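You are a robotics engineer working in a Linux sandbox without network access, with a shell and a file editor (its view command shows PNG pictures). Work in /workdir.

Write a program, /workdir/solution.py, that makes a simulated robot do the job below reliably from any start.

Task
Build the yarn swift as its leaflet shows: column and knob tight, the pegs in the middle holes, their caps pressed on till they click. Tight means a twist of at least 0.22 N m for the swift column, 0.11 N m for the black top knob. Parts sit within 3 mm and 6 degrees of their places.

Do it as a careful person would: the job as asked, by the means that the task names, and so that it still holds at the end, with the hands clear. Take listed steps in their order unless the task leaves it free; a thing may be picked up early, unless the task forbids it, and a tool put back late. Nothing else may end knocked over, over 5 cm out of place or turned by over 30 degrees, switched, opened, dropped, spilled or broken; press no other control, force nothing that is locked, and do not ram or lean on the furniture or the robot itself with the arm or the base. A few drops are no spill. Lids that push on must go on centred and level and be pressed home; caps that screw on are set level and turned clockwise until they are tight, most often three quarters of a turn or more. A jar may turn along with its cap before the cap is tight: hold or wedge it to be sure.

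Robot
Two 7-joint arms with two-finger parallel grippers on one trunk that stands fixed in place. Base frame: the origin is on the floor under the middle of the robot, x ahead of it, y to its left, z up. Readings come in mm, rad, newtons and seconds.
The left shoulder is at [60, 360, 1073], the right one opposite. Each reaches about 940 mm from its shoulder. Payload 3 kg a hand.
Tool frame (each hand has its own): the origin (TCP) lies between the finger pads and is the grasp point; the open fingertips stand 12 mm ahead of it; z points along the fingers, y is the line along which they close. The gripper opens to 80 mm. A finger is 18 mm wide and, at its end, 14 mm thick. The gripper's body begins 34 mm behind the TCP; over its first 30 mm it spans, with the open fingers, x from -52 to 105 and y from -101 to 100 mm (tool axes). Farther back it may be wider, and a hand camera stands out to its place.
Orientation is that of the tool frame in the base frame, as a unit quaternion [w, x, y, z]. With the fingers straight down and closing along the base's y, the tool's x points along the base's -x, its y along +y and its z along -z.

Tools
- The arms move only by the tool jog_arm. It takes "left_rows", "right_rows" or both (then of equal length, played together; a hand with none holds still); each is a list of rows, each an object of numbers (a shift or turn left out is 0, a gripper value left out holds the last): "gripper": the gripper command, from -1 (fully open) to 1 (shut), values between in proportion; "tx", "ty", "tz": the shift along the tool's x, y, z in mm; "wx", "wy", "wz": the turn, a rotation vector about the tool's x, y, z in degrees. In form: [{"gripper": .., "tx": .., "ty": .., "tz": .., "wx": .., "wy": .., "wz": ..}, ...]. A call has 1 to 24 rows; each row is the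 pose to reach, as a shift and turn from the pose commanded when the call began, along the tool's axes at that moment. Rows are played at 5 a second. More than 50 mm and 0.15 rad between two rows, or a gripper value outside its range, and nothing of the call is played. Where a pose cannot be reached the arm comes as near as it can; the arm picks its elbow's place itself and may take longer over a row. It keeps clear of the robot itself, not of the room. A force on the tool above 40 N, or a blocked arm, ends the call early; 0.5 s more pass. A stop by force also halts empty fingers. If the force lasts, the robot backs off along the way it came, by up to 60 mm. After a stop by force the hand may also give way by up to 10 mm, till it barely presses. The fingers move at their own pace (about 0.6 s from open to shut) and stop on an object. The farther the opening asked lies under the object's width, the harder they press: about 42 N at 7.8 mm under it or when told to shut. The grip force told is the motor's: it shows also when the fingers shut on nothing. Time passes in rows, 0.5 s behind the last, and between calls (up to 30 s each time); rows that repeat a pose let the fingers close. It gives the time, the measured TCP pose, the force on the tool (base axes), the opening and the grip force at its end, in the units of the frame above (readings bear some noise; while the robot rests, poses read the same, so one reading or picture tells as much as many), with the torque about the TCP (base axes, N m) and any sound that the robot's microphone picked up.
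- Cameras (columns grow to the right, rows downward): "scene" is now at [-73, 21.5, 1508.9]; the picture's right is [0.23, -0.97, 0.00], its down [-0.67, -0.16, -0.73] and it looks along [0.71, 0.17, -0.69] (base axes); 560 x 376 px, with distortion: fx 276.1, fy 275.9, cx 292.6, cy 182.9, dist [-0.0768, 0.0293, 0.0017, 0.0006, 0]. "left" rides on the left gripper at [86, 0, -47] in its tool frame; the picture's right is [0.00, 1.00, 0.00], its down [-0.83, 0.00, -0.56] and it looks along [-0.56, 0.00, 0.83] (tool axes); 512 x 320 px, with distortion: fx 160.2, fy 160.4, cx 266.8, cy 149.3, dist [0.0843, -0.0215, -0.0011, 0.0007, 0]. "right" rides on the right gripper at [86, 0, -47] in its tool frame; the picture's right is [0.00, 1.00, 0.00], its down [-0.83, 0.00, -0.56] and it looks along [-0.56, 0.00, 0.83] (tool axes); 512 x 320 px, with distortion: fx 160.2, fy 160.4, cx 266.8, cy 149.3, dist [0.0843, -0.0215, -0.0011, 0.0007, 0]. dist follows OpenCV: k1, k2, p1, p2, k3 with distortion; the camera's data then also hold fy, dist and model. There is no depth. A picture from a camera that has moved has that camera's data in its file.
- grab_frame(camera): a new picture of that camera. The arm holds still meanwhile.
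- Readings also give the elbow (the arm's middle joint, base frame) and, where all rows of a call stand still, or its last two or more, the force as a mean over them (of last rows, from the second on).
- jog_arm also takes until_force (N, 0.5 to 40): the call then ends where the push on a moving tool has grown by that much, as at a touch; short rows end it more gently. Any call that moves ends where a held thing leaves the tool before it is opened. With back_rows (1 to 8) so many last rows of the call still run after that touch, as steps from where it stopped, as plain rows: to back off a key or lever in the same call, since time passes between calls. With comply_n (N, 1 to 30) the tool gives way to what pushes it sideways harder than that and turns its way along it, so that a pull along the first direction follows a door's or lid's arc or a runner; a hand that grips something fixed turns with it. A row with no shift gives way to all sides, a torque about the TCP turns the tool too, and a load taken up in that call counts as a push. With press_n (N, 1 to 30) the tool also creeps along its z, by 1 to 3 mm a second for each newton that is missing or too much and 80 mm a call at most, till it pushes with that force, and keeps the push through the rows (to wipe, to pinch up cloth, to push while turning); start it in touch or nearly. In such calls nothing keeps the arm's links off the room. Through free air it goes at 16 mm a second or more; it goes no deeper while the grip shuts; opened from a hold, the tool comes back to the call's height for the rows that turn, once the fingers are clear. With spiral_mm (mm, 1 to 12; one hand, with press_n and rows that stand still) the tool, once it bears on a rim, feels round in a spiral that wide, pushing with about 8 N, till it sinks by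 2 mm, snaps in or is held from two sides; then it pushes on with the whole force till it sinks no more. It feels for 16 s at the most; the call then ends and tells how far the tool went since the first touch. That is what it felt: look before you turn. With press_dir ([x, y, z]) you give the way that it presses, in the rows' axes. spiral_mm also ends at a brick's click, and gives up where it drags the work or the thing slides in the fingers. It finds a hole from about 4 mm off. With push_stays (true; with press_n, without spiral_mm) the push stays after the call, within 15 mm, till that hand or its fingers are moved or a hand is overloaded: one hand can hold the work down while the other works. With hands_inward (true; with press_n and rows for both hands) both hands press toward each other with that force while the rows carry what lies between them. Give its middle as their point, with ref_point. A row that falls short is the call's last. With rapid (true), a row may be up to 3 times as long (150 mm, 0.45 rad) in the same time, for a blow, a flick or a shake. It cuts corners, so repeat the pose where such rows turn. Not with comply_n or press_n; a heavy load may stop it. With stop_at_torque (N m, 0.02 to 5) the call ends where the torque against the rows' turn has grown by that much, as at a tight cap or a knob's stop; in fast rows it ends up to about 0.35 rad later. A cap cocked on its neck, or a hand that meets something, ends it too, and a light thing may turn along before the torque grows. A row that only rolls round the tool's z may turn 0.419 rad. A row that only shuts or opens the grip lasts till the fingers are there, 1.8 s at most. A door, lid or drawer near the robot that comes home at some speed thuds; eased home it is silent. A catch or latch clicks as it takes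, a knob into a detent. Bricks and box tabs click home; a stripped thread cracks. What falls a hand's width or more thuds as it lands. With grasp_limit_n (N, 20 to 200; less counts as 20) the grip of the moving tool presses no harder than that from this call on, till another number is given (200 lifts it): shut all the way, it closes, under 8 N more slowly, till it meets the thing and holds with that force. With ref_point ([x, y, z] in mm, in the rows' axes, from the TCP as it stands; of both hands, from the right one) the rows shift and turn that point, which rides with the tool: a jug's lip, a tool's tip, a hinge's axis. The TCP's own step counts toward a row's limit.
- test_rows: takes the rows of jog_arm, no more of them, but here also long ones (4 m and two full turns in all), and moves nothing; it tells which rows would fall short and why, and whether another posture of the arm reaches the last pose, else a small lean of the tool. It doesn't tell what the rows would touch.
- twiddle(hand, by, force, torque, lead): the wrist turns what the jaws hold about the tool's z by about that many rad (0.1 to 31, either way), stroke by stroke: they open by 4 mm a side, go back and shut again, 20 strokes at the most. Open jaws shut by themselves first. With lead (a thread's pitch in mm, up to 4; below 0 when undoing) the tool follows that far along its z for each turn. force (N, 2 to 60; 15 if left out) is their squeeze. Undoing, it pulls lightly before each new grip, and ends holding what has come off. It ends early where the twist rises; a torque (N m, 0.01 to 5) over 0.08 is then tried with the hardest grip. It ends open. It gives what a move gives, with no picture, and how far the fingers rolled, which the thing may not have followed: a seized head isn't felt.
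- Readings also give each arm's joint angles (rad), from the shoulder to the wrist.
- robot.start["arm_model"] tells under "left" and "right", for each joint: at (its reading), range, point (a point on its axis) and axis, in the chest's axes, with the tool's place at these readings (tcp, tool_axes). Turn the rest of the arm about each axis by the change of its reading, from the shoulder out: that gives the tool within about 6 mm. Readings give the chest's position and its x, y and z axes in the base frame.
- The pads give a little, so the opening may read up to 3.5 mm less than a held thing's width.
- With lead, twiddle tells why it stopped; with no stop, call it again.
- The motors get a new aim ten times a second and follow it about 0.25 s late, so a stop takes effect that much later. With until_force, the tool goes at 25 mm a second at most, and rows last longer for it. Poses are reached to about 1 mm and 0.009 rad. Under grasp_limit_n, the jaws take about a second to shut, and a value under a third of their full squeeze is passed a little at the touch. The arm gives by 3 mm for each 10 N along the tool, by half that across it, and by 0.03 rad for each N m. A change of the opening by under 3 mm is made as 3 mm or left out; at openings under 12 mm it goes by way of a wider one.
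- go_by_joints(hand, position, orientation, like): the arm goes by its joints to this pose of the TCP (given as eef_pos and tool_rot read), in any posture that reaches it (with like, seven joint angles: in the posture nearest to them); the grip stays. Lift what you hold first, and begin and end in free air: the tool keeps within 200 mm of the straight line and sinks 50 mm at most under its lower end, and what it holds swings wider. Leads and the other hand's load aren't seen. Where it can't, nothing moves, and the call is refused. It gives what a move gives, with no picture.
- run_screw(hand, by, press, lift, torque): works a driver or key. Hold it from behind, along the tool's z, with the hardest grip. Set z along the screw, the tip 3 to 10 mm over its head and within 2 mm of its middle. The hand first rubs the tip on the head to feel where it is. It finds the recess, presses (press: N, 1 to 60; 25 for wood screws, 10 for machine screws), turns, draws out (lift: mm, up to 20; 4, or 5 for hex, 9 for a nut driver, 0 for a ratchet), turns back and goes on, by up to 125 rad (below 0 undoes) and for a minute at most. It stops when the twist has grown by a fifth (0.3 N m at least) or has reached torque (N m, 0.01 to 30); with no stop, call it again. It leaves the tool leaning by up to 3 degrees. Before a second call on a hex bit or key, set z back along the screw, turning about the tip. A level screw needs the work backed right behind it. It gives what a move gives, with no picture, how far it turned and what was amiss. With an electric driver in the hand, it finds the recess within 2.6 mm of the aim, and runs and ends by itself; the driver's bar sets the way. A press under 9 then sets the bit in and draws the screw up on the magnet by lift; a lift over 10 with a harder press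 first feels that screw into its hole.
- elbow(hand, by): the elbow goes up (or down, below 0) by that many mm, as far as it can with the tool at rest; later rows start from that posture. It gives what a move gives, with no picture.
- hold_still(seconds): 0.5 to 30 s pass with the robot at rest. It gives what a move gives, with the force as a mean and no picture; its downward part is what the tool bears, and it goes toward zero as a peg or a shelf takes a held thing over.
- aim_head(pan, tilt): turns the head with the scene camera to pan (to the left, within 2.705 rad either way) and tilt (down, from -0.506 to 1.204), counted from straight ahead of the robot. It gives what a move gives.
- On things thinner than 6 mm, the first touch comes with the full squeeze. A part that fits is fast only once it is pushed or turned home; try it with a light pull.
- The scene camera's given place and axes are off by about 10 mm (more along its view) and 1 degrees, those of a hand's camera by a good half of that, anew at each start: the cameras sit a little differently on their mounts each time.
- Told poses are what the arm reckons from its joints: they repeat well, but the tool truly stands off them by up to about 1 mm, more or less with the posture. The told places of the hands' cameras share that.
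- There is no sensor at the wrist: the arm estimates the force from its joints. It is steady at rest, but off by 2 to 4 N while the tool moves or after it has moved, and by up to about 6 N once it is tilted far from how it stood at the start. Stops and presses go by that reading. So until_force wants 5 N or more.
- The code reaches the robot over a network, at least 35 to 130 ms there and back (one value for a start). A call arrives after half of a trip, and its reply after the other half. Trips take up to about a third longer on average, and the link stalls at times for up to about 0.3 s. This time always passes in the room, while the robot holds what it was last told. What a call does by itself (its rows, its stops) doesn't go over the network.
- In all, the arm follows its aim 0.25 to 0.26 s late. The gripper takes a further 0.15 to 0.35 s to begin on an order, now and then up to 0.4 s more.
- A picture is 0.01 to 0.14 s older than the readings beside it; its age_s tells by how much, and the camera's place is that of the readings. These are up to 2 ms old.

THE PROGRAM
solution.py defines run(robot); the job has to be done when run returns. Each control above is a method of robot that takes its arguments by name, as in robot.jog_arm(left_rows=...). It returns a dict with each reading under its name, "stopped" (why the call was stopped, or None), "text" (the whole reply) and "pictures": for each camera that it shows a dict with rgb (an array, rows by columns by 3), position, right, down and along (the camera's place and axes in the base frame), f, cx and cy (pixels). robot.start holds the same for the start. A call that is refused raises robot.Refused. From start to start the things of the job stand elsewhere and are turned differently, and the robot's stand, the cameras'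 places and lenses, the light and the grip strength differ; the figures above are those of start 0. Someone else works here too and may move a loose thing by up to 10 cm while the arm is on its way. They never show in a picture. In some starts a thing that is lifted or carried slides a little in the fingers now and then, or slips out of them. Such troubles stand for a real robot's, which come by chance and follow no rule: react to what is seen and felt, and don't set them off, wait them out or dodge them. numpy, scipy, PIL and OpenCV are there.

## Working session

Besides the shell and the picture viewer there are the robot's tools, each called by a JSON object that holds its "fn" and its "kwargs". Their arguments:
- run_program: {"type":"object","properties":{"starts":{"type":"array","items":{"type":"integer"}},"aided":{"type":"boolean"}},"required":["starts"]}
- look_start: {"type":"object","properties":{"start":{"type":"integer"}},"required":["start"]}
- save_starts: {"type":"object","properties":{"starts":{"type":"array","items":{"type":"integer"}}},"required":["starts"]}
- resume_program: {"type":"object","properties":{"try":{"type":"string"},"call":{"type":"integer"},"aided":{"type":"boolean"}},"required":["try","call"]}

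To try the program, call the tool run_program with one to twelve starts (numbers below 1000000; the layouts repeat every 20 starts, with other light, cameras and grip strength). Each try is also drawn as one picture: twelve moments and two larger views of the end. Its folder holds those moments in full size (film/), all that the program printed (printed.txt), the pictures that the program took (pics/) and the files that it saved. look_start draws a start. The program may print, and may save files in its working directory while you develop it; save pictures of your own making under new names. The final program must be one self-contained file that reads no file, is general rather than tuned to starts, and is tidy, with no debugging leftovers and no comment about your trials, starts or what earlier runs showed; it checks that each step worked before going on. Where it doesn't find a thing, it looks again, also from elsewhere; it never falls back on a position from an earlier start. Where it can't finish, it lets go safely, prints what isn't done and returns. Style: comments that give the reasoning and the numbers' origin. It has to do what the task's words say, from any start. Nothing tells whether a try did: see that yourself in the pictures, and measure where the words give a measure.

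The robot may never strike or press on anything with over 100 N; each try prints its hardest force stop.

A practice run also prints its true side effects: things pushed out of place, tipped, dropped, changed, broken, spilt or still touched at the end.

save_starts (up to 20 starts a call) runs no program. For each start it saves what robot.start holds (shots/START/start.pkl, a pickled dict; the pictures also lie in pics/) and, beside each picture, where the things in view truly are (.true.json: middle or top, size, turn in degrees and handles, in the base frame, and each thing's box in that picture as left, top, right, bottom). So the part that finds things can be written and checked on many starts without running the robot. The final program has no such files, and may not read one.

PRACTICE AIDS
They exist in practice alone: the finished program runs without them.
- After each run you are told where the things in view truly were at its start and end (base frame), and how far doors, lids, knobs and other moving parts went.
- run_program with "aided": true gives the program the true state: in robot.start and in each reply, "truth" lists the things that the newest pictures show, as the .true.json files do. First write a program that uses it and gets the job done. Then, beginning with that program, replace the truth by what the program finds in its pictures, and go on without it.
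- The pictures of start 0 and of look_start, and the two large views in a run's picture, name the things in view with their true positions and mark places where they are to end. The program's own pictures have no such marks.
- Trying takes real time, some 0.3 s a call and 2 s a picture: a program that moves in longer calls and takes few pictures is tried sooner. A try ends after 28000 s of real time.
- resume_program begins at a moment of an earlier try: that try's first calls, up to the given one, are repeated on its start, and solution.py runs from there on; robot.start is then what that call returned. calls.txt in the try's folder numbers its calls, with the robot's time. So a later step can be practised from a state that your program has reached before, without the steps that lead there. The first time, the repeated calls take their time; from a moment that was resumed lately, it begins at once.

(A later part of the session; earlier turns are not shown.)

View /workdir/view/sc0.png

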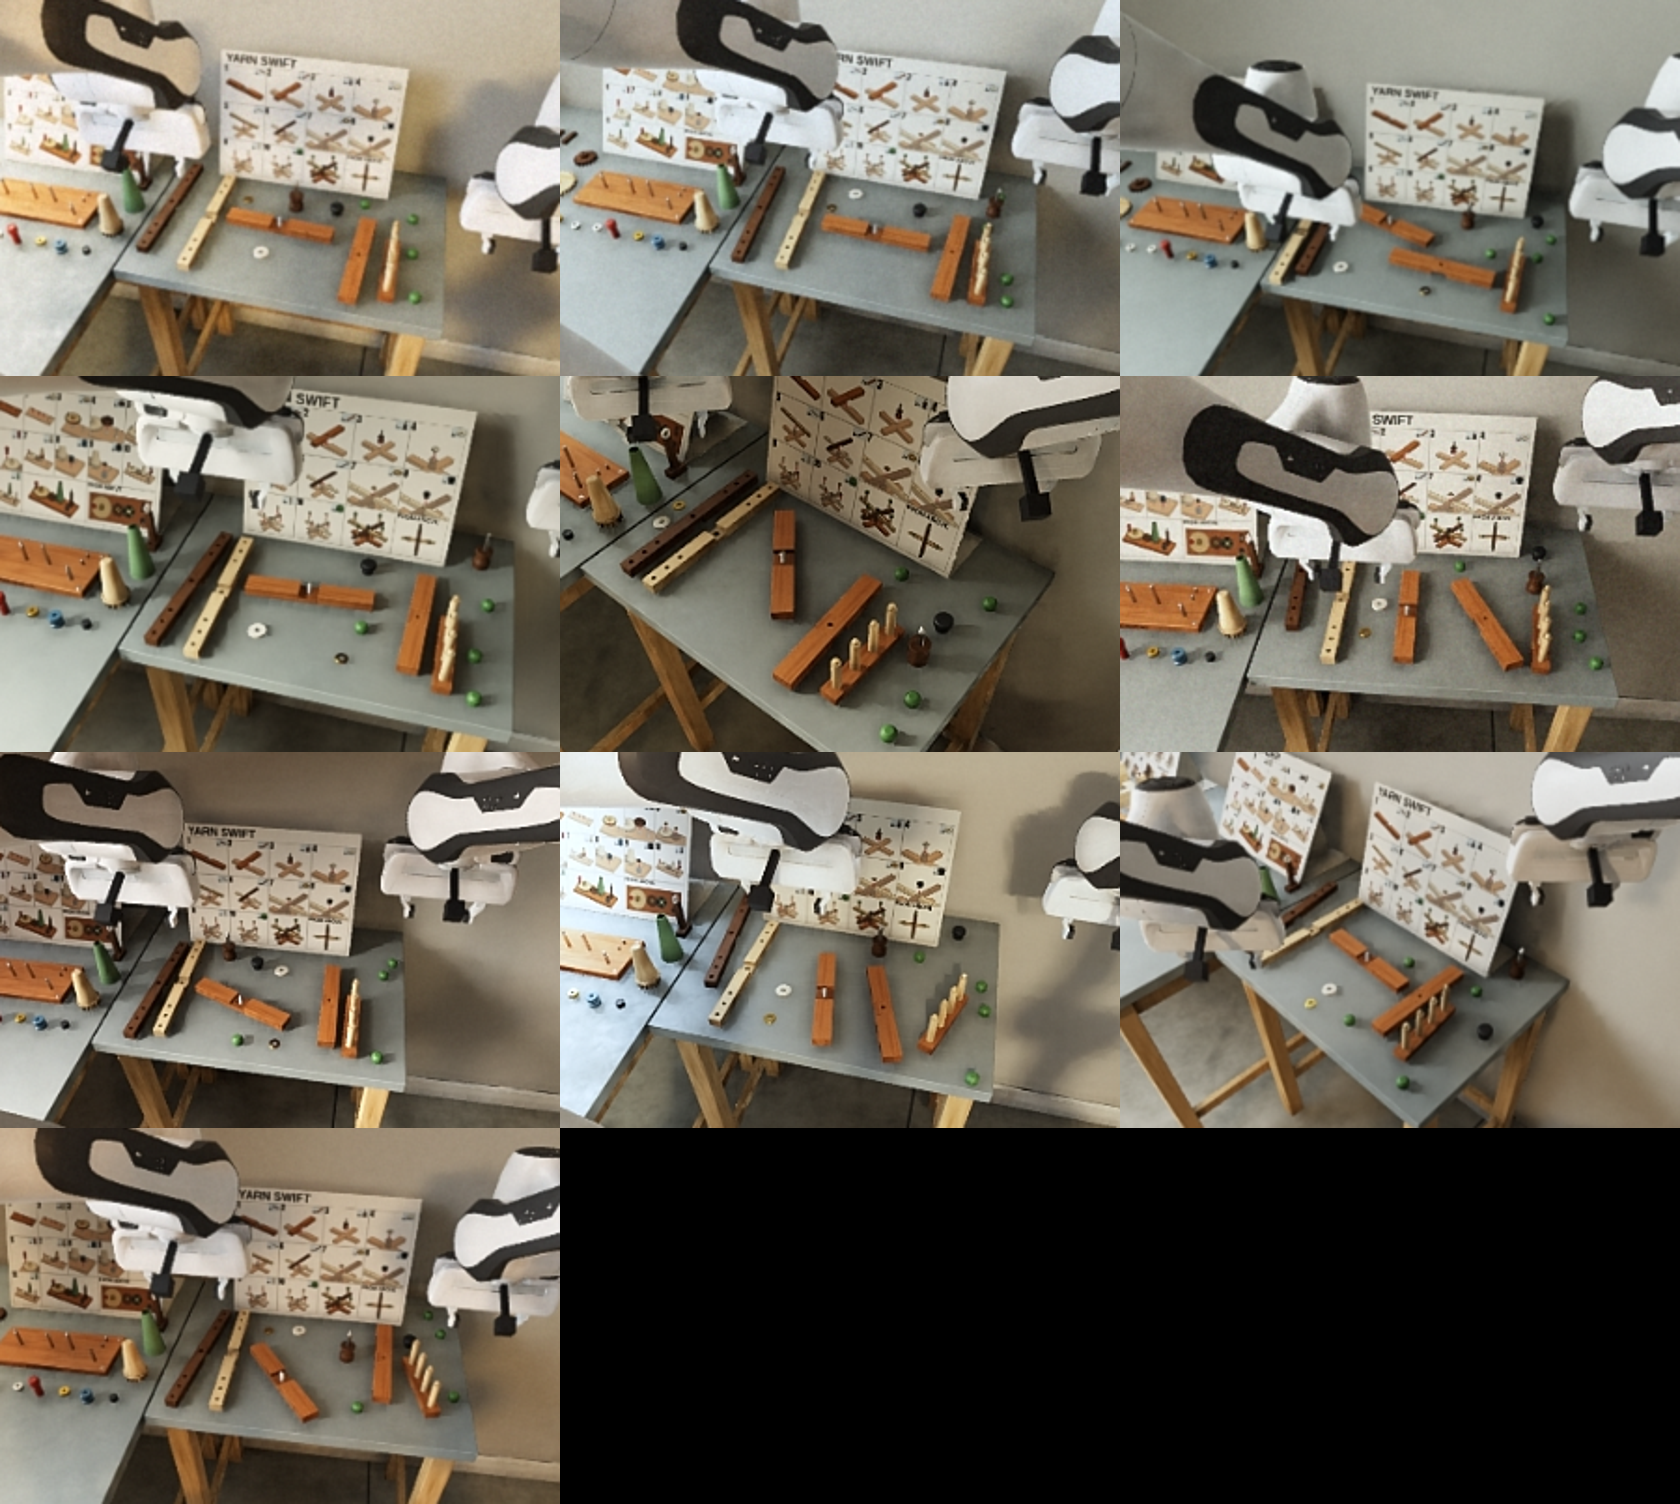

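View /workdir/view/l0.png

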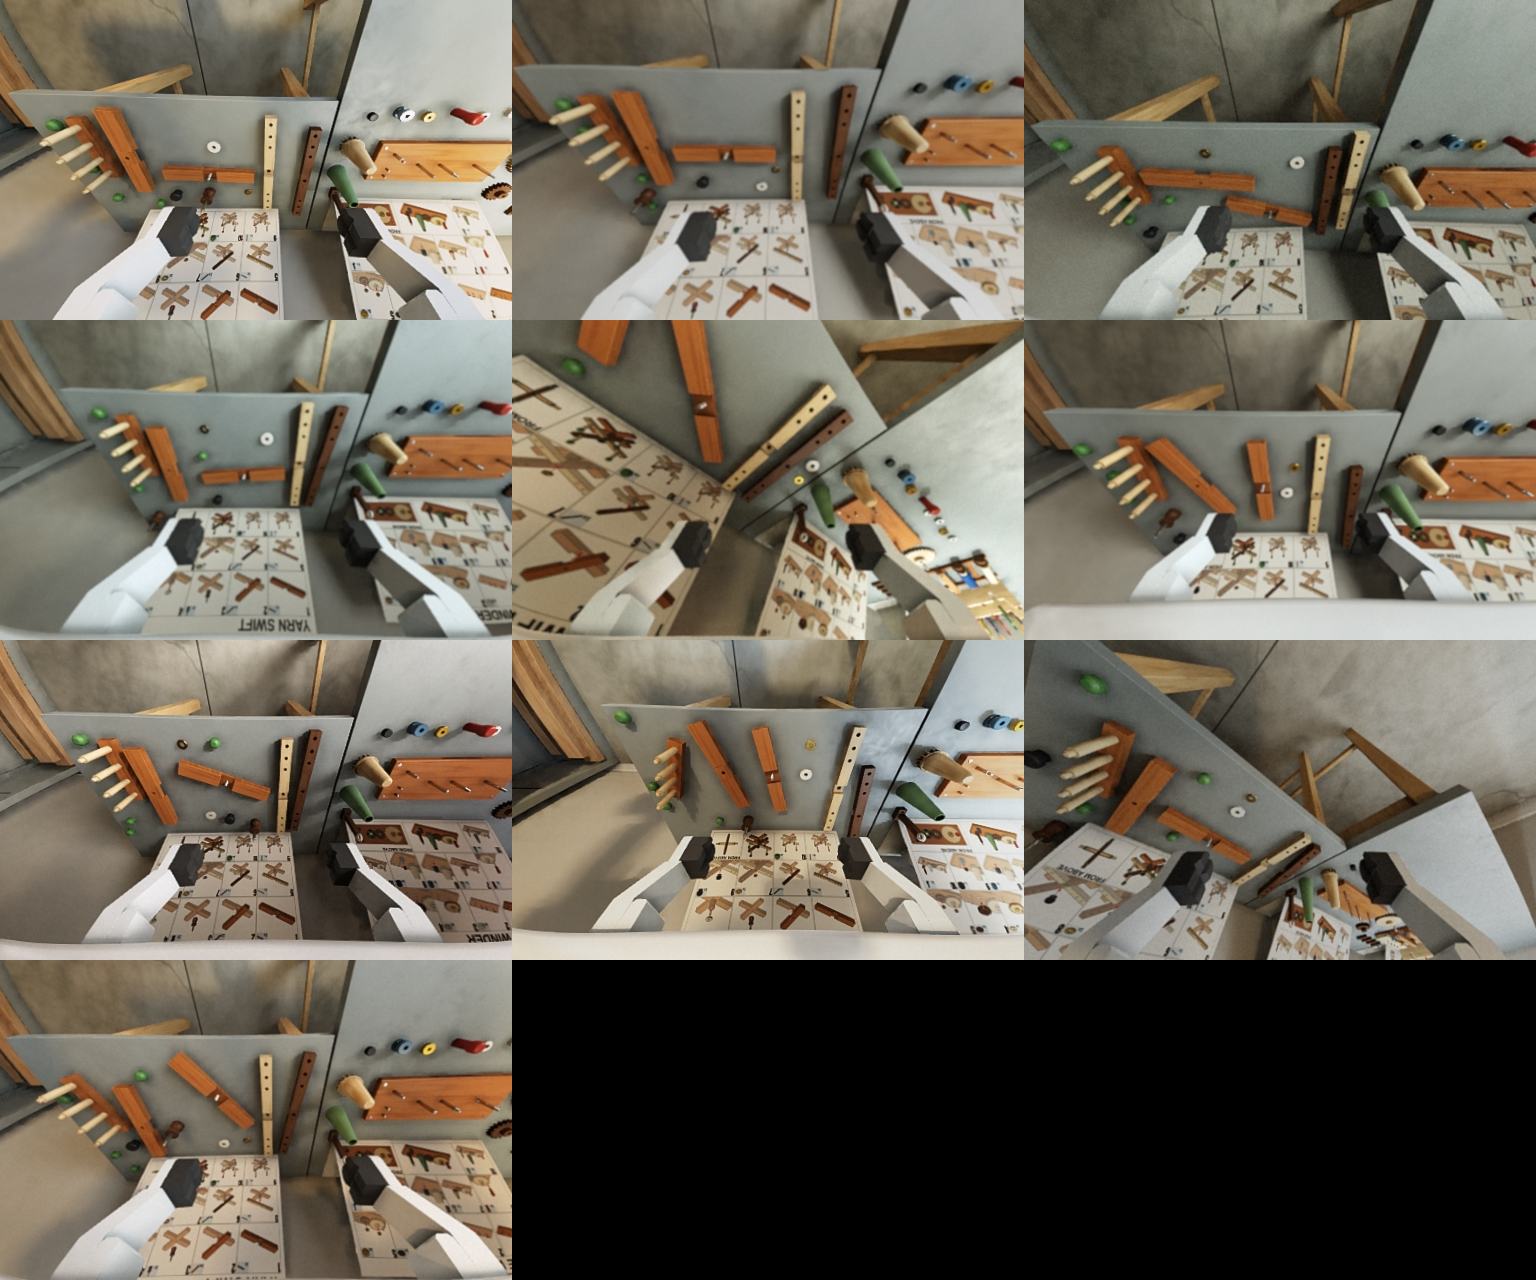

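View /workdir/view/l1.png

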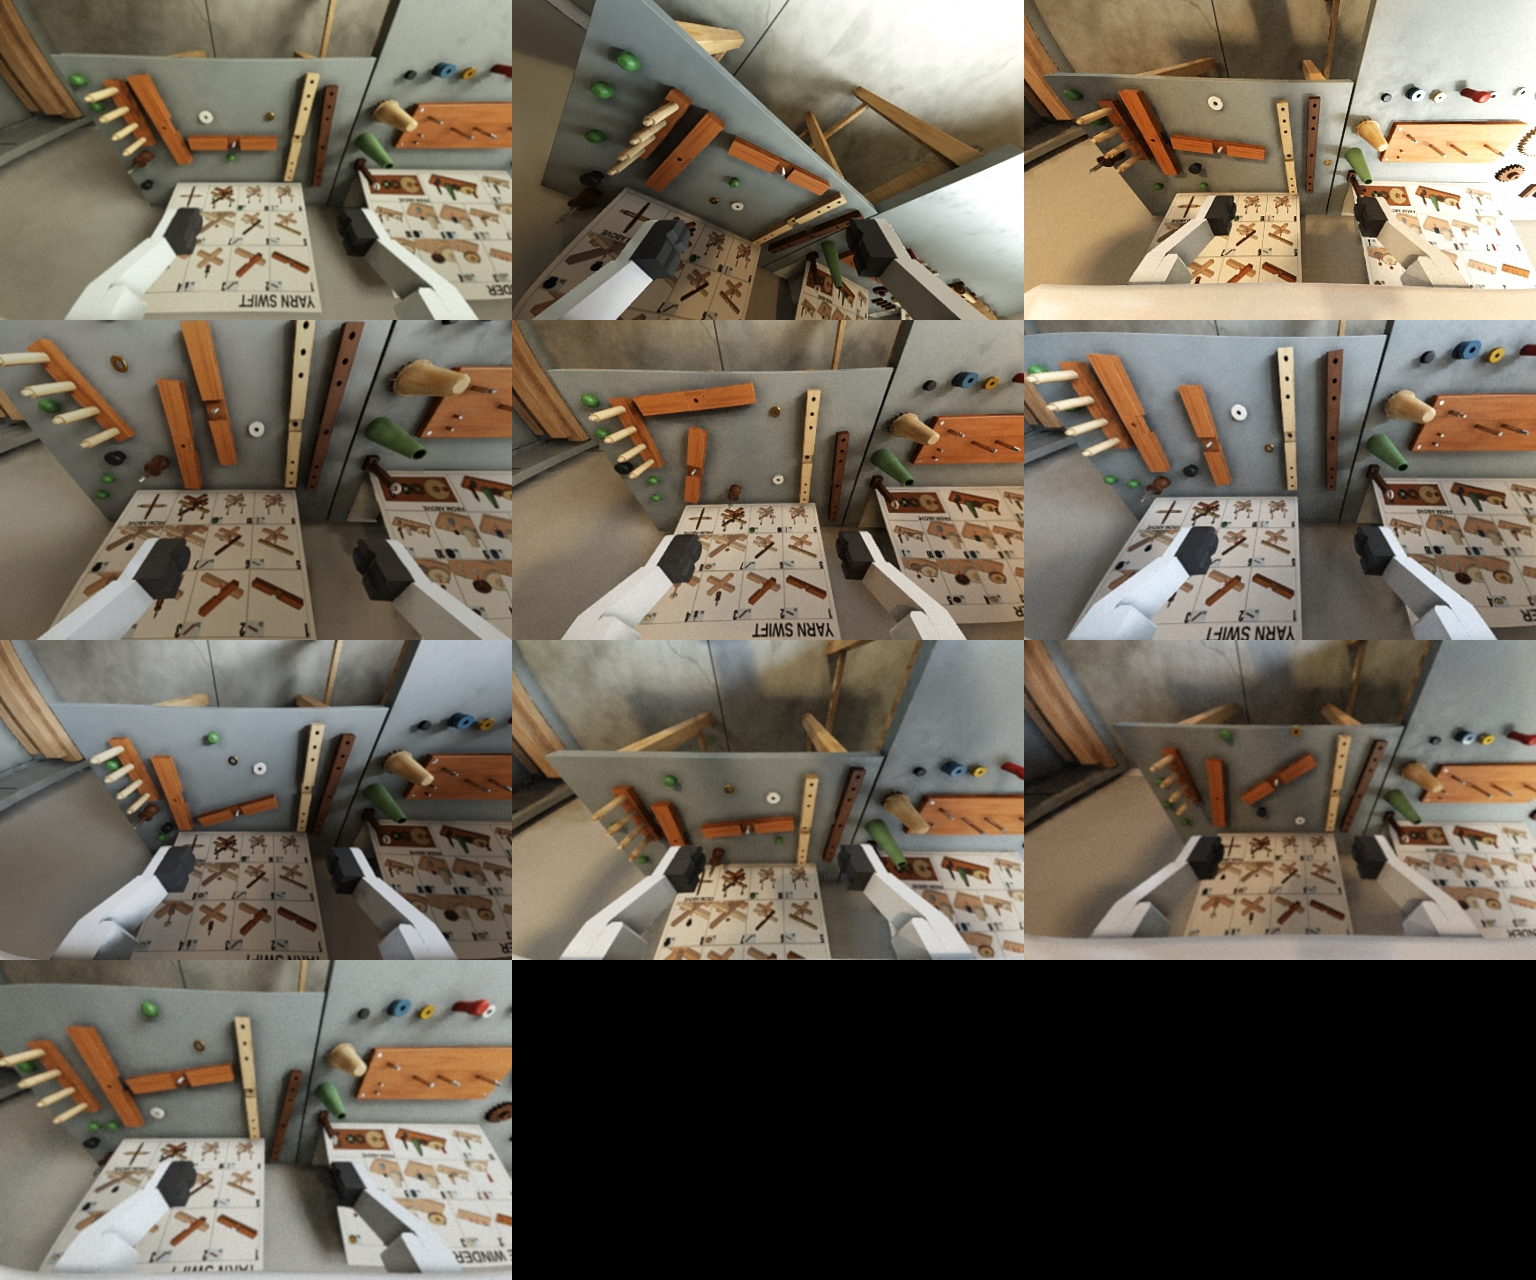

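```bash
cd /workdir; cat > dev/truth.py <<'E'
import json,pickle,numpy as np
def things(s):
    T={}
    for c in ('scene','left','right'):
        for t in json.load(open(f'/workdir/shots/{s}/pics/000_{c}.true.json'))['things']:
            T[(t['name'],tuple(t['centre']))]=t
    return list(T.values())
def start(s): return pickle.load(open(f'/workdir/shots/{s}/start.pkl','rb'))
E
cat > dev/reach.py <<'E'
from truth import *
for s in range(20):
    o=[]
    for t in things(s):
        c=np.array(t['centre'])
        hl,hr=[np.hypot(c[0]-60,c[1]-y) for y in (360,-360)]
        h=min(hl,hr)
        if h>780: o.append(f"{t['name'].split()[0]} {'L' if hl<hr else 'R'} h{h:.0f} d{np.hypot(h,1073-c[2]):.0f}")
    print(s,'; '.join(o))
for s in (0,1,2,3,5,12):
    d=start(s)
    for c in ('left','right','scene'):
        p=d[c]; print(s,c,p['f'],p['fy'],p['cx'],p['cy'],p['dist'],end=' ')
        if c!='scene':
            from scipy.spatial.transform import Rotation as Ro
            q=d[c+'_tool_rot'];R=Ro.from_quat([*q[1:],q[0]]).as_matrix()
            print((R.T@(p['position']-d[c+'_eef_pos'])).round(1),(R.T@p['along']).round(3))
        else: print()
E
cd dev; python3 -c "
import pickle;d=pickle.load(open('/workdir/shots/0/start.pkl','rb'));print(d.keys())"; sed -i 's/p=d\[c\]/p=d["pictures"][c]/' reach.py; python3 reach.py
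```

```text
dict_keys(['stopped', 'text', 'time_s', 'left_eef_pos', 'left_tool_rot', 'left_ft_force', 'left_wrist_torque', 'left_opening', 'left_grip_force', 'left_joint angles', 'left_elbow', 'right_eef_pos', 'right_tool_rot', 'right_ft_force', 'right_wrist_torque', 'right_opening', 'right_grip_force', 'right_joint angles', 'right_elbow', 'chest position', 'chest axes', 'head pan, tilt', 'pictures', 'arm_model'])
0 brass L h793 d858; swift L h801 d852; black L h827 d886; green R h864 d921; green L h886 d942
1 swift R h834 d882; green R h883 d938
2 swift L h858 d905; black R h888 d942; green R h827 d886; green L h796 d858
3 swift R h888 d933; black L h810 d869
4 
5 black R h848 d905; green R h847 d905
6 green R h803 d864
7 black R h889 d943; green L h788 d850
8 pale L h820 d880; dark L h875 d931
9 white L h804 d867; black R h781 d842; green R h883 d939; green R h809 d869
10 black R h840 d897
11 white L h787 d851; brass R h791 d855; pale L h800 d861; dark L h856 d913
12 green R h832 d891; green R h797 d859
13 swift R h800 d850; green R h846 d904; green R h802 d863
14 swift L h791 d842; green R h823 d882
15 swift R h805 d855; black R h798 d858; green R h791 d853
16 black R h816 d875; green R h859 d916
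17 swift L h808 d858; black R h884 d939; green R h817 d877
18 swift R h898 d943; green R h781 d843
19 swift R h854 d901; black R h784 d846
0 left 160.2 160.4 266.8 149.3 [ 0.0843 -0.0215 -0.0011  0.0007  0.    ] [ 86.5   0.7 -47.8] [-0.563  0.     0.826]
0 right 160.2 160.4 266.8 149.3 [ 0.0843 -0.0215 -0.0011  0.0007  0.    ] [ 85.9   0.2 -47.5] [-0.564  0.001  0.826]
0 scene 276.1 275.9 292.6 182.9 [-0.0768  0.0293  0.0017  0.0006  0.    ] 
1 left 160.2 160.4 266.8 149.3 [ 0.0843 -0.0215 -0.0011  0.0007  0.    ] [ 86.9   0.  -47.4] [-0.562  0.     0.827]
1 right 160.2 160.4 266.8 149.3 [ 0.0843 -0.0215 -0.0011  0.0007  0.    ] [ 85.9   0.1 -47.7] [-0.563 -0.     0.826]
1 scene 259.5 259.4 292.6 182.9 [-0.0768  0.0293  0.0017  0.0006  0.    ] 
2 left 160.2 160.4 266.8 149.3 [ 0.0843 -0.0215 -0.0011  0.0007  0.    ] [ 87.3  -0.1 -47.6] [-0.562 -0.001  0.827]
2 right 160.2 160.4 266.8 149.3 [ 0.0843 -0.0215 -0.0011  0.0007  0.    ] [ 86.1  -0.1 -47.5] [-0.562 -0.002  0.827]
2 scene 251.8 251.6 292.6 182.9 [-0.0768  0.0293  0.0017  0.0006  0.    ] 
3 left 160.2 160.4 266.8 149.3 [ 0.0843 -0.0215 -0.0011  0.0007  0.    ] [ 84.6   0.4 -47.3] [-0.563 -0.001  0.827]
3 right 160.2 160.4 266.8 149.3 [ 0.0843 -0.0215 -0.0011  0.0007  0.    ] [ 85.4   0.2 -47.3] [-0.563 -0.001  0.826]
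3 scene 319.9 319.7 292.6 182.9 [-0.0768  0.0293  0.0017  0.0006  0.    ] 
5 left 160.2 160.4 266.8 149.3 [ 0.0843 -0.0215 -0.0011  0.0007  0.    ] [ 85.6  -0.8 -47.5] [-0.563 -0.     0.826]
5 right 160.2 160.4 266.8 149.3 [ 0.0843 -0.0215 -0.0011  0.0007  0.    ] [ 85.6  -0.1 -47.1] [-0.563  0.     0.826]
5 scene 293.3 293.1 292.6 182.9 [-0.0768  0.0293  0.0017  0.0006  0.    ] 
12 left 160.2 160.4 266.8 149.3 [ 0.0843 -0.0215 -0.0011  0.0007  0.    ] [ 85.3  -1.1 -47.3] [-0.562 -0.001  0.827]
12 right 160.2 160.4 266.8 149.3 [ 0.0843 -0.0215 -0.0011  0.0007  0.    ] [ 85.7   0.1 -47.6] [-0.562  0.     0.827]
12 scene 269.4 269.2 292.6 182.9 [-0.0768  0.0293  0.0017  0.0006  0.    ] 
```

```bash
cd /workdir; mkdir -p src; cat > dev/xlib.py <<'E'
import numpy as np, pickle, os
from scipy.spatial.transform import Rotation as Rot
def q2R(q): return Rot.from_quat([q[1],q[2],q[3],q[0]]).as_matrix()
def R2q(R):
    q=Rot.from_matrix(R).as_quat(); return [float(q[3]),float(q[0]),float(q[1]),float(q[2])]
def Rz(a): return Rot.from_euler('z',a,degrees=True).as_matrix()
DOWN=np.diag([-1.,1,-1])
def ori(yaw=0,tilt=0,az=0):
    ax=np.array([np.sin(np.radians(az)),-np.cos(np.radians(az)),0])
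    return Rot.from_rotvec(ax*np.radians(tilt)).as_matrix()@Rz(yaw)@DOWN
class X:
    def __init__(s,robot):
        s.r=robot; s.last=robot.start; s.log=[]
    def up(s,d):
        if 'left_eef_pos' in d: s.last=d
        return d
    def pose(s,h): return np.array(s.last[h+'_eef_pos'],float),q2R(s.last[h+'_tool_rot'])
    def move(s,h,p,R=None,g=None,step=45,**kw):
        for _ in range(4):
            p0,R0=s.pose(h)
            if R is None: R=R0
            t=R0.T@(np.array(p,float)-p0); w=Rot.from_matrix(R0.T@R).as_rotvec()
            n=int(max(np.ceil(np.linalg.norm(t)/step),np.ceil(np.linalg.norm(w)/0.14),1))
            rows=[]
            for i in range(1,min(n,24)+1):
                f=i/n; r=dict(zip(('tx','ty','tz','wx','wy','wz'),map(float,[*(t*f),*np.degrees(w*f)])))
                if g is not None: r['gripper']=g
                rows.append(r)
            d=s.up(s.r.jog_arm(**{h+'_rows':rows},**kw))
            if n<=24 or d['stopped']: break
        return d
    def grip(s,h,g,**kw):
        return s.up(s.r.jog_arm(**{h+'_rows':[{'gripper':g}]},**kw))
    def pic(s,c,tag=''):
        d=s.r.grab_frame(camera=c)
        s.log.append((tag,c,{k:v for k,v in d.items()},{k:v for k,v in s.last.items() if k not in('pictures',)}))
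        return d
    def save(s,n='log.pkl'): pickle.dump(s.log,open(n,'wb'))
E
cat > solution.py <<'E'
import sys,os,time
sys.path.insert(0,'/workdir/dev')
from xlib import *
def run(robot):
    print(os.getcwd(), dir(robot))
    x=X(robot)
    print(robot.start.keys())
    d=x.move('left',[700,300,1000],ori(0,45))
    print(d.keys(),d['text'])
    d=x.pic('left','leaf'); print(d.keys(),d['text'], d.get('truth'))
    x.move('left',[800,300,1000],ori(0,45)); x.pic('left','leaf')
    x.move('left',[800,200,1000],ori(0,45)); x.pic('left','leaf')
    x.move('left',[800,130,1000],ori(0,45)); x.pic('left','leaf')
    x.move('left',[800,300,900],ori(0,35)); x.pic('left','leaf')
    x.move('left',[800,200,900],ori(0,35)); x.pic('left','leaf')
    d=x.move('left',[800,130,900],ori(0,35)); x.pic('left','leaf')
    print(d['text'])
    x.move('left',[700,240,900],ori(0,0)); x.pic('left','col')
    x.move('left',[790,220,830],ori(0,20)); x.pic('left','col')
    x.move('left',[740,240,800],ori(0,0)); x.pic('left','stud')
    x.move('left',[670,258,790],ori(0,0)); x.pic('left','ring')
    x.move('left',[740,400,800],ori(0,0)); x.pic('left','arm')
    x.move('left',[640,400,800],ori(0,0)); x.pic('left','arm')
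    x.move('left',[640,400,1000],ori(0,0))
    x.move('right',[620,-120,900],ori(0,0)); x.pic('right','peg')
    x.move('right',[690,-90,860],ori(90,0)); x.pic('right','peg')
    x.pic('scene','s')
    print(robot.test_rows(left_rows=[{'tx':-200},{'tx':-300}]))
    x.save()
E
```

```text
(no output)
```

{"fn": "run_program", "kwargs": {"starts": [0], "aided": true}}

```text
start 0: the program ran to its end; ended at 28 s after 33 calls; force stops 0; side effects: none; picture: runs/003_start0/film.png
truly, at the start (base frame, mm): studded swift foot middle [769.0, 238.0, 762.0], turned -93.0 degrees; cross foot middle [708.0, 55.0, 756.0], turned -3.0 degrees; white bearing ring middle [684.0, 258.0, 748.0], turned 171.0 degrees; brass washer middle [853.0, 336.0, 747.0], turned -160.0 degrees; pale swift arm middle [757.0, 399.0, 755.0], turned -1.0 degrees; dark swift arm middle [785.0, 500.0, 755.0], turned -2.0 degrees; skein peg middle [630.0, -11.0, 791.0], turned -90.0 degrees; skein peg middle [672.0, -11.0, 791.0], turned -90.0 degrees; skein peg middle [714.0, -11.0, 791.0], turned -90.0 degrees; skein peg middle [756.0, -11.0, 791.0], turned -90.0 degrees; swift column middle [849.0, 219.0, 785.0], turned -177.0 degrees; black top knob middle [853.0, 124.0, 757.0], turned 175.0 degrees; green peg cap middle [630.0, -67.0, 754.0], turned -38.0 degrees; green peg cap middle [752.0, -55.0, 754.0], turned -97.0 degrees; green peg cap middle [866.0, -49.0, 754.0], turned -98.0 degrees; green peg cap middle [895.0, 64.0, 754.0], turned 88.0 degrees
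truly, at the end (base frame, mm): studded swift foot middle [769.0, 238.0, 762.0], turned -93.0 degrees; cross foot middle [708.0, 55.0, 756.0], turned -3.0 degrees; white bearing ring middle [684.0, 258.0, 748.0], turned 171.0 degrees; brass washer middle [853.0, 336.0, 747.0], turned -160.0 degrees; pale swift arm middle [757.0, 399.0, 755.0], turned -1.0 degrees; dark swift arm middle [785.0, 500.0, 755.0], turned -2.0 degrees; skein peg middle [630.0, -11.0, 791.0], turned -90.0 degrees; skein peg middle [672.0, -11.0, 791.0], turned -90.0 degrees; skein peg middle [714.0, -11.0, 791.0], turned -90.0 degrees; skein peg middle [756.0, -11.0, 791.0], turned -90.0 degrees; swift column middle [849.0, 219.0, 785.0], turned -177.0 degrees; black top knob middle [853.0, 124.0, 757.0], turned 175.0 degrees; green peg cap middle [630.0, -67.0, 754.0], turned -38.0 degrees; green peg cap middle [752.0, -55.0, 754.0], turned -97.0 degrees; green peg cap middle [866.0, -49.0, 754.0], turned -98.0 degrees; green peg cap middle [895.0, 64.0, 754.0], turned 88.0 degrees
ar posture reaches the last pose from here)', 'left hand would fall short': 'row 2 (row 2: the arm is stretched; short by 88.0 mm and 0.0 rad; no clear posture reaches the last pose from here)', 'truth': [{'name': 'studded swift foot', 'centre': [769.0, 238.0, 762.0], 'size': [240.0, 36.0, 34.0], 'yaw': -93.0, 'tilt': 0, 'foot_top_z': [745.0, 779.0]}, {'name': 'cross foot', 'centre': [708.0, 55.0, 756.0], 'size': [240.0, 36.0, 22.0], 'yaw': -3.0, 'tilt': 0, 'foot_top_z': [745.0, 767.0]}, {'name': 'white bearing ring', 'centre': [684.0, 258.0, 748.0], 'size': [32.0, 30.0, 6.0], 'yaw': 171.0, 'tilt': 0, 'foot_top_z': [745.0, 751.0]}, {'name': 'brass washer', 'centre': [853.0, 336.0, 747.0], 'size': [24.0, 23.0, 4.0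], 'yaw': -160.0, 'tilt': 0, 'foot_top_z': [745.0, 749.0]}, {'name': 'pale swift arm', 'centre': [757.0, 399.0, 755.0], 'size': [320.0, 26.0, 20.0], 'yaw': -1.0, 'tilt': 0, 'foot_top_z': [745.0, 765.0]}, {'name': 'dark swift arm', 'centre': [785.0, 500.0, 755.0], 'size': [320.0, 26.0, 20.0], 'yaw': -2.0, 'tilt': 0, 'foot_top_z': [745.0, 765.0]}, {'name': 'skein peg', 'centre': [630.0, -11.0, 791.0], 'size': [14.0, 14.0, 80.0], 'yaw': -90.0, 'tilt': 0, 'foot_top_z': [751.0, 831.0]}, {'name': 'skein peg', 'centre': [672.0, -11.0, 791.0], 'size': [14.0, 14.0, 80.0], 'yaw': -90.0, 'tilt': 0, 'foot_top_z': [751.0, 831.0]}, {'name': 'skein peg', 'centre': [714.0, -11.0, 791.0], 'size': [14.0, 14.0, 80.0], 'yaw': -90.0, 'tilt': 0, 'foot_top_z': [751.0, 831.0]}, {'name': 'skein peg', 'centre': [756.0, -11.0, 791.0], 'size': [14.0, 14.0, 80.0], 'yaw': -90.0, 'tilt': 0, 'foot_top_z': [751.0, 831.0]}, {'name': 'swift column', 'centre': [849.0, 219.0, 785.0], 'size': [34.0, 34.0, 80.0], 'yaw': -177.0, 'tilt': 0, 'foot_top_z': [745.0, 825.0]}, {'name': 'black top knob', 'centre': [853.0, 124.0, 757.0], 'size': [32.0, 32.0, 25.0], 'yaw': 175.0, 'tilt': 0, 'foot_top_z': [745.0, 770.0]}, {'name': 'green peg cap', 'centre': [630.0, -67.0, 754.0], 'size': [24.0, 24.0, 18.0], 'yaw': -38.0, 'tilt': 0, 'foot_top_z': [745.0, 763.0]}, {'name': 'green peg cap', 'centre': [752.0, -55.0, 754.0], 'size': [24.0, 24.0, 18.0], 'yaw': -97.0, 'tilt': 0, 'foot_top_z': [745.0, 763.0]}, {'name': 'green peg cap', 'centre': [866.0, -49.0, 754.0], 'size': [24.0, 24.0, 18.0], 'yaw': -98.0, 'tilt': 0, 'foot_top_z': [745.0, 763.0]}, {'name': 'green peg cap', 'centre': [895.0, 64.0, 754.0], 'size': [24.0, 24.0, 18.0], 'yaw': 88.0, 'tilt': 0, 'foot_top_z': [745.0, 763.0]}], 'pictures': {}}
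```

```bash
cd /workdir; ls runs/003_start0 runs/003_start0/pics; cut -c1-700 runs/003_start0/printed.txt | head -70; head -5 runs/003_start0/calls.txt | cut -c1-300
```

```text
runs/003_start0:
calls.txt
film
film.png
log.pkl
pics
printed.txt
solution.py

runs/003_start0/pics:
000_left.json
000_left.png
000_right.json
000_right.png
000_scene.json
000_scene.png
002_left.json
002_left.png
004_left.json
004_left.png
007_left.json
007_left.png
009_left.json
009_left.png
011_left.json
011_left.png
014_left.json
014_left.png
016_left.json
016_left.png
018_left.json
018_left.png
020_left.json
020_left.png
023_left.json
023_left.png
025_left.json
025_left.png
027_left.json
027_left.png
029_left.json
029_left.png
033_right.json
033_right.png
035_right.json
035_right.png
036_scene.json
036_scene.png
/workdir/runs/003_start0 ['Refused', '__class__', '__delattr__', '__dict__', '__dir__', '__doc__', '__eq__', '__firstlineno__', '__format__', '__ge__', '__getattr__', '__getattribute__', '__getstate__', '__gt__', '__hash__', '__init__', '__init_subclass__', '__le__', '__lt__', '__module__', '__ne__', '__new__', '__reduce__', '__reduce_ex__', '__repr__', '__setattr__', '__sizeof__', '__static_attributes__', '__str__', '__subclasshook__', '__weakref__', '_answer', '_n', 'start']
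dict_keys(['stopped', 'text', 'time_s', 'left_eef_pos', 'left_tool_rot', 'left_ft_force', 'left_wrist_torque', 'left_opening', 'left_grip_force', 'left_joint angles', 'left_elbow', 'right_eef_pos', 'right_tool_rot', 'right_ft_force', 'right_wrist_torque', 'right_opening', 'right_grip_force', 'right_joint angles', 'right_elbow', 'chest position', 'chest axes', 'head pan, tilt', 'truth', 'pictures', 'arm_model'])
dict_keys(['stopped', 'text', 'time_s', 'left_eef_pos', 'left_tool_rot', 'left_ft_force', 'left_wrist_torque', 'left_opening', 'left_grip_force', 'left_joint angles', 'left_elbow', 'right_eef_pos', 'right_tool_rot', 'right_ft_force', 'right_wrist_torque', 'right_opening', 'right_grip_force', 'right_joint angles', 'right_elbow', "left joints allow a turn about the tool's z of", 'chest position', 'chest axes', 'head pan, tilt', 'truth', 'pictures']) time_s: 2.4
left_eef_pos: [700.3, 299.3, 1000.0]
left_tool_rot: [0.384, 0.0, 0.924, 0.0]
left_ft_force: [0.9, 0.3, 1.5]
left_wrist_torque: [0.01, 0.15, -0.11]
left_opening: 79.9
left_grip_force: 0.2
left_joint angles: [0.576, 0.288, -0.618, 2.257, -0.742, -0.199, 0.834]
left_elbow: [215.0, 316.2, 1357.0]
right_eef_pos: [545.1, -190.0, 986.7]
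right_tool_rot: [0.0, 0.0, 1.0, 0.0]
right_ft_force: [1.8, -0.2, 0.5]
right_wrist_torque: [0.29, 0.18, 0.05]
right_opening: 79.9
right_grip_force: 0.1
right_joint angles: [0.253, 0.007, 0.084, 2.293, -0.002, 0.84, 0.339]
right_elbow: [140.0, -331.9, 1387.9]
left joints allow a turn about the tool's z of: [5.236, -3.316]
chest position: [0.1, -0.1, 1073.0]
chest axes: [[1.0, -0.0001, 0.0], [0.0001, 1.0, 0.0], [0.0, 0.0, 1.0]]
head pan, tilt: [0.232, 0.757]
dict_keys(['stopped', 'text', 'taken', 'truth', 'pictures']) taken [{'name': 'studded swift foot', 'centre': [769.0, 238.0, 762.0], 'size': [240.0, 36.0, 34.0], 'yaw': -93.0, 'tilt': 0, 'foot_top_z': [745.0, 779.0]}, {'name': 'cross foot', 'centre': [708.0, 55.0, 756.0], 'size': [240.0, 36.0, 22.0], 'yaw': -3.0, 'tilt': 0, 'foot_top_z': [745.0, 767.0]}, {'name': 'white bearing ring', 'centre': [684.0, 258.0, 748.0], 'size': [32.0, 30.0, 6.0], 'yaw': 171.0, 'tilt': 0, 'foot_top_z': [745.0, 751.0]}, {'name': 'brass washer', 'centre': [853.0, 336.0, 747.0], 'size': [24.0, 23.0, 4.0], 'yaw': -160.0, 'tilt': 0, 'foot_top_z': [745.0, 749.0]}, {'name': 'pale swift arm', 'centre': [757.0, 399.0, 755
time_s: 12.2
left_eef_pos: [800.7, 130.5, 899.3]
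left_tool_rot: [0.302, 0.0, 0.953, 0.004]
left_ft_force: [0.7, 0.8, 1.3]
left_wrist_torque: [-0.06, 0.05, 0.02]
left_opening: 79.9
left_grip_force: 0.0
left_joint angles: [0.339, 0.726, -0.077, 1.649, -0.616, 0.218, 0.864]
left_elbow: [318.1, 276.1, 1254.9]
right_eef_pos: [544.9, -190.0, 986.9]
right_tool_rot: [0.0, 0.0, 1.0, 0.0]
right_ft_force: [0.4, -0.1, 1.1]
right_wrist_torque: [0.03, -0.15, -0.06]
right_opening: 79.9
right_grip_force: 0.1
right_joint angles: [0.253, 0.007, 0.084, 2.293, -0.002, 0.841, 0.339]
right_elbow: [140.0, -331.9, 1387.9]
left joints allow a turn about the tool's z of: [4.712, -2.269]
chest position: [0.1, 0.0, 1073.0]
chest axes: [[1.0, 0.0, -0.0001], [0.0, 1.0, -0.0001], [0.0001, 0.0001, 1.0]]
head pan, tilt: [0.232, 0.757]
{'stopped': None, 'text': 'left hand would fall short: row 2 (row 2: the arm is stretched; short by 88.0 mm and 0.0 rad; no clear posture reaches the last pose from here)', 'left hand would fall short': 'row 2 (row 2: the arm is stretched; short by 88.0 mm and 0.0 rad; no clear posture reaches the last pose from here)', 'truth': [{'name': 'studded swift foot', 'centre': [769.0, 238.0, 762.0], 'size': [240.0, 36.0, 34.0], 'yaw': -93.0, 'tilt': 0, 'foot_top_z': [745.0, 779.0]}, {'name': 'cross foot', 'centre': [708.0, 55.0, 756.0], 'size': [240.0, 36.0, 22.0], 'yaw': -3.0, 'tilt': 0, 'foot_top_z': [745.0, 767.0]}, {'name': 'white bearing ring', 'centre': [684.0, 258.0, 748.0], 'size': [32.0, 3
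1 2.4 s jog_arm
2 2.5 s grab_frame
3 3.9 s jog_arm
4 4.0 s grab_frame
5 5.3 s jog_arm
```

```bash
cd /workdir; cat > dev/mont.py <<'E'
import sys
from PIL import Image, ImageDraw
# mont.py out cols scale rot files...
out,cols,sc,rot=sys.argv[1],int(sys.argv[2]),float(sys.argv[3]),int(sys.argv[4])
ims=[]
for f in sys.argv[5:]:
    box=None
    if ':' in f: f,b=f.split(':'); box=tuple(map(int,b.split(',')))
    im=Image.open(f).convert('RGB')
    if box: im=im.crop(box)
    im=im.resize((int(im.width*sc),int(im.height*sc)),Image.BICUBIC)
    if rot: im=im.rotate(rot,expand=True)
    ImageDraw.Draw(im).text((2,2),f.split('/')[-1],fill=(255,255,0))
    ims.append(im)
w=max(i.width for i in ims);h=max(i.height for i in ims)
W=Image.new('RGB',(w*cols,h*((len(ims)+cols-1)//cols)))
for k,i in enumerate(ims): W.paste(i,((k%cols)*w,(k//cols)*h))
W.save(out)
E
P=runs/003_start0/pics; python3 dev/mont.py view/a.png 2 1.8 180 $P/004_left.png $P/007_left.png $P/011_left.png $P/016_left.png; python3 dev/mont.py view/b.png 2 1.7 180 $P/020_left.png $P/023_left.png $P/025_left.png $P/027_left.png $P/029_left.png $P/035_right.png
```

```text
(no output)
```

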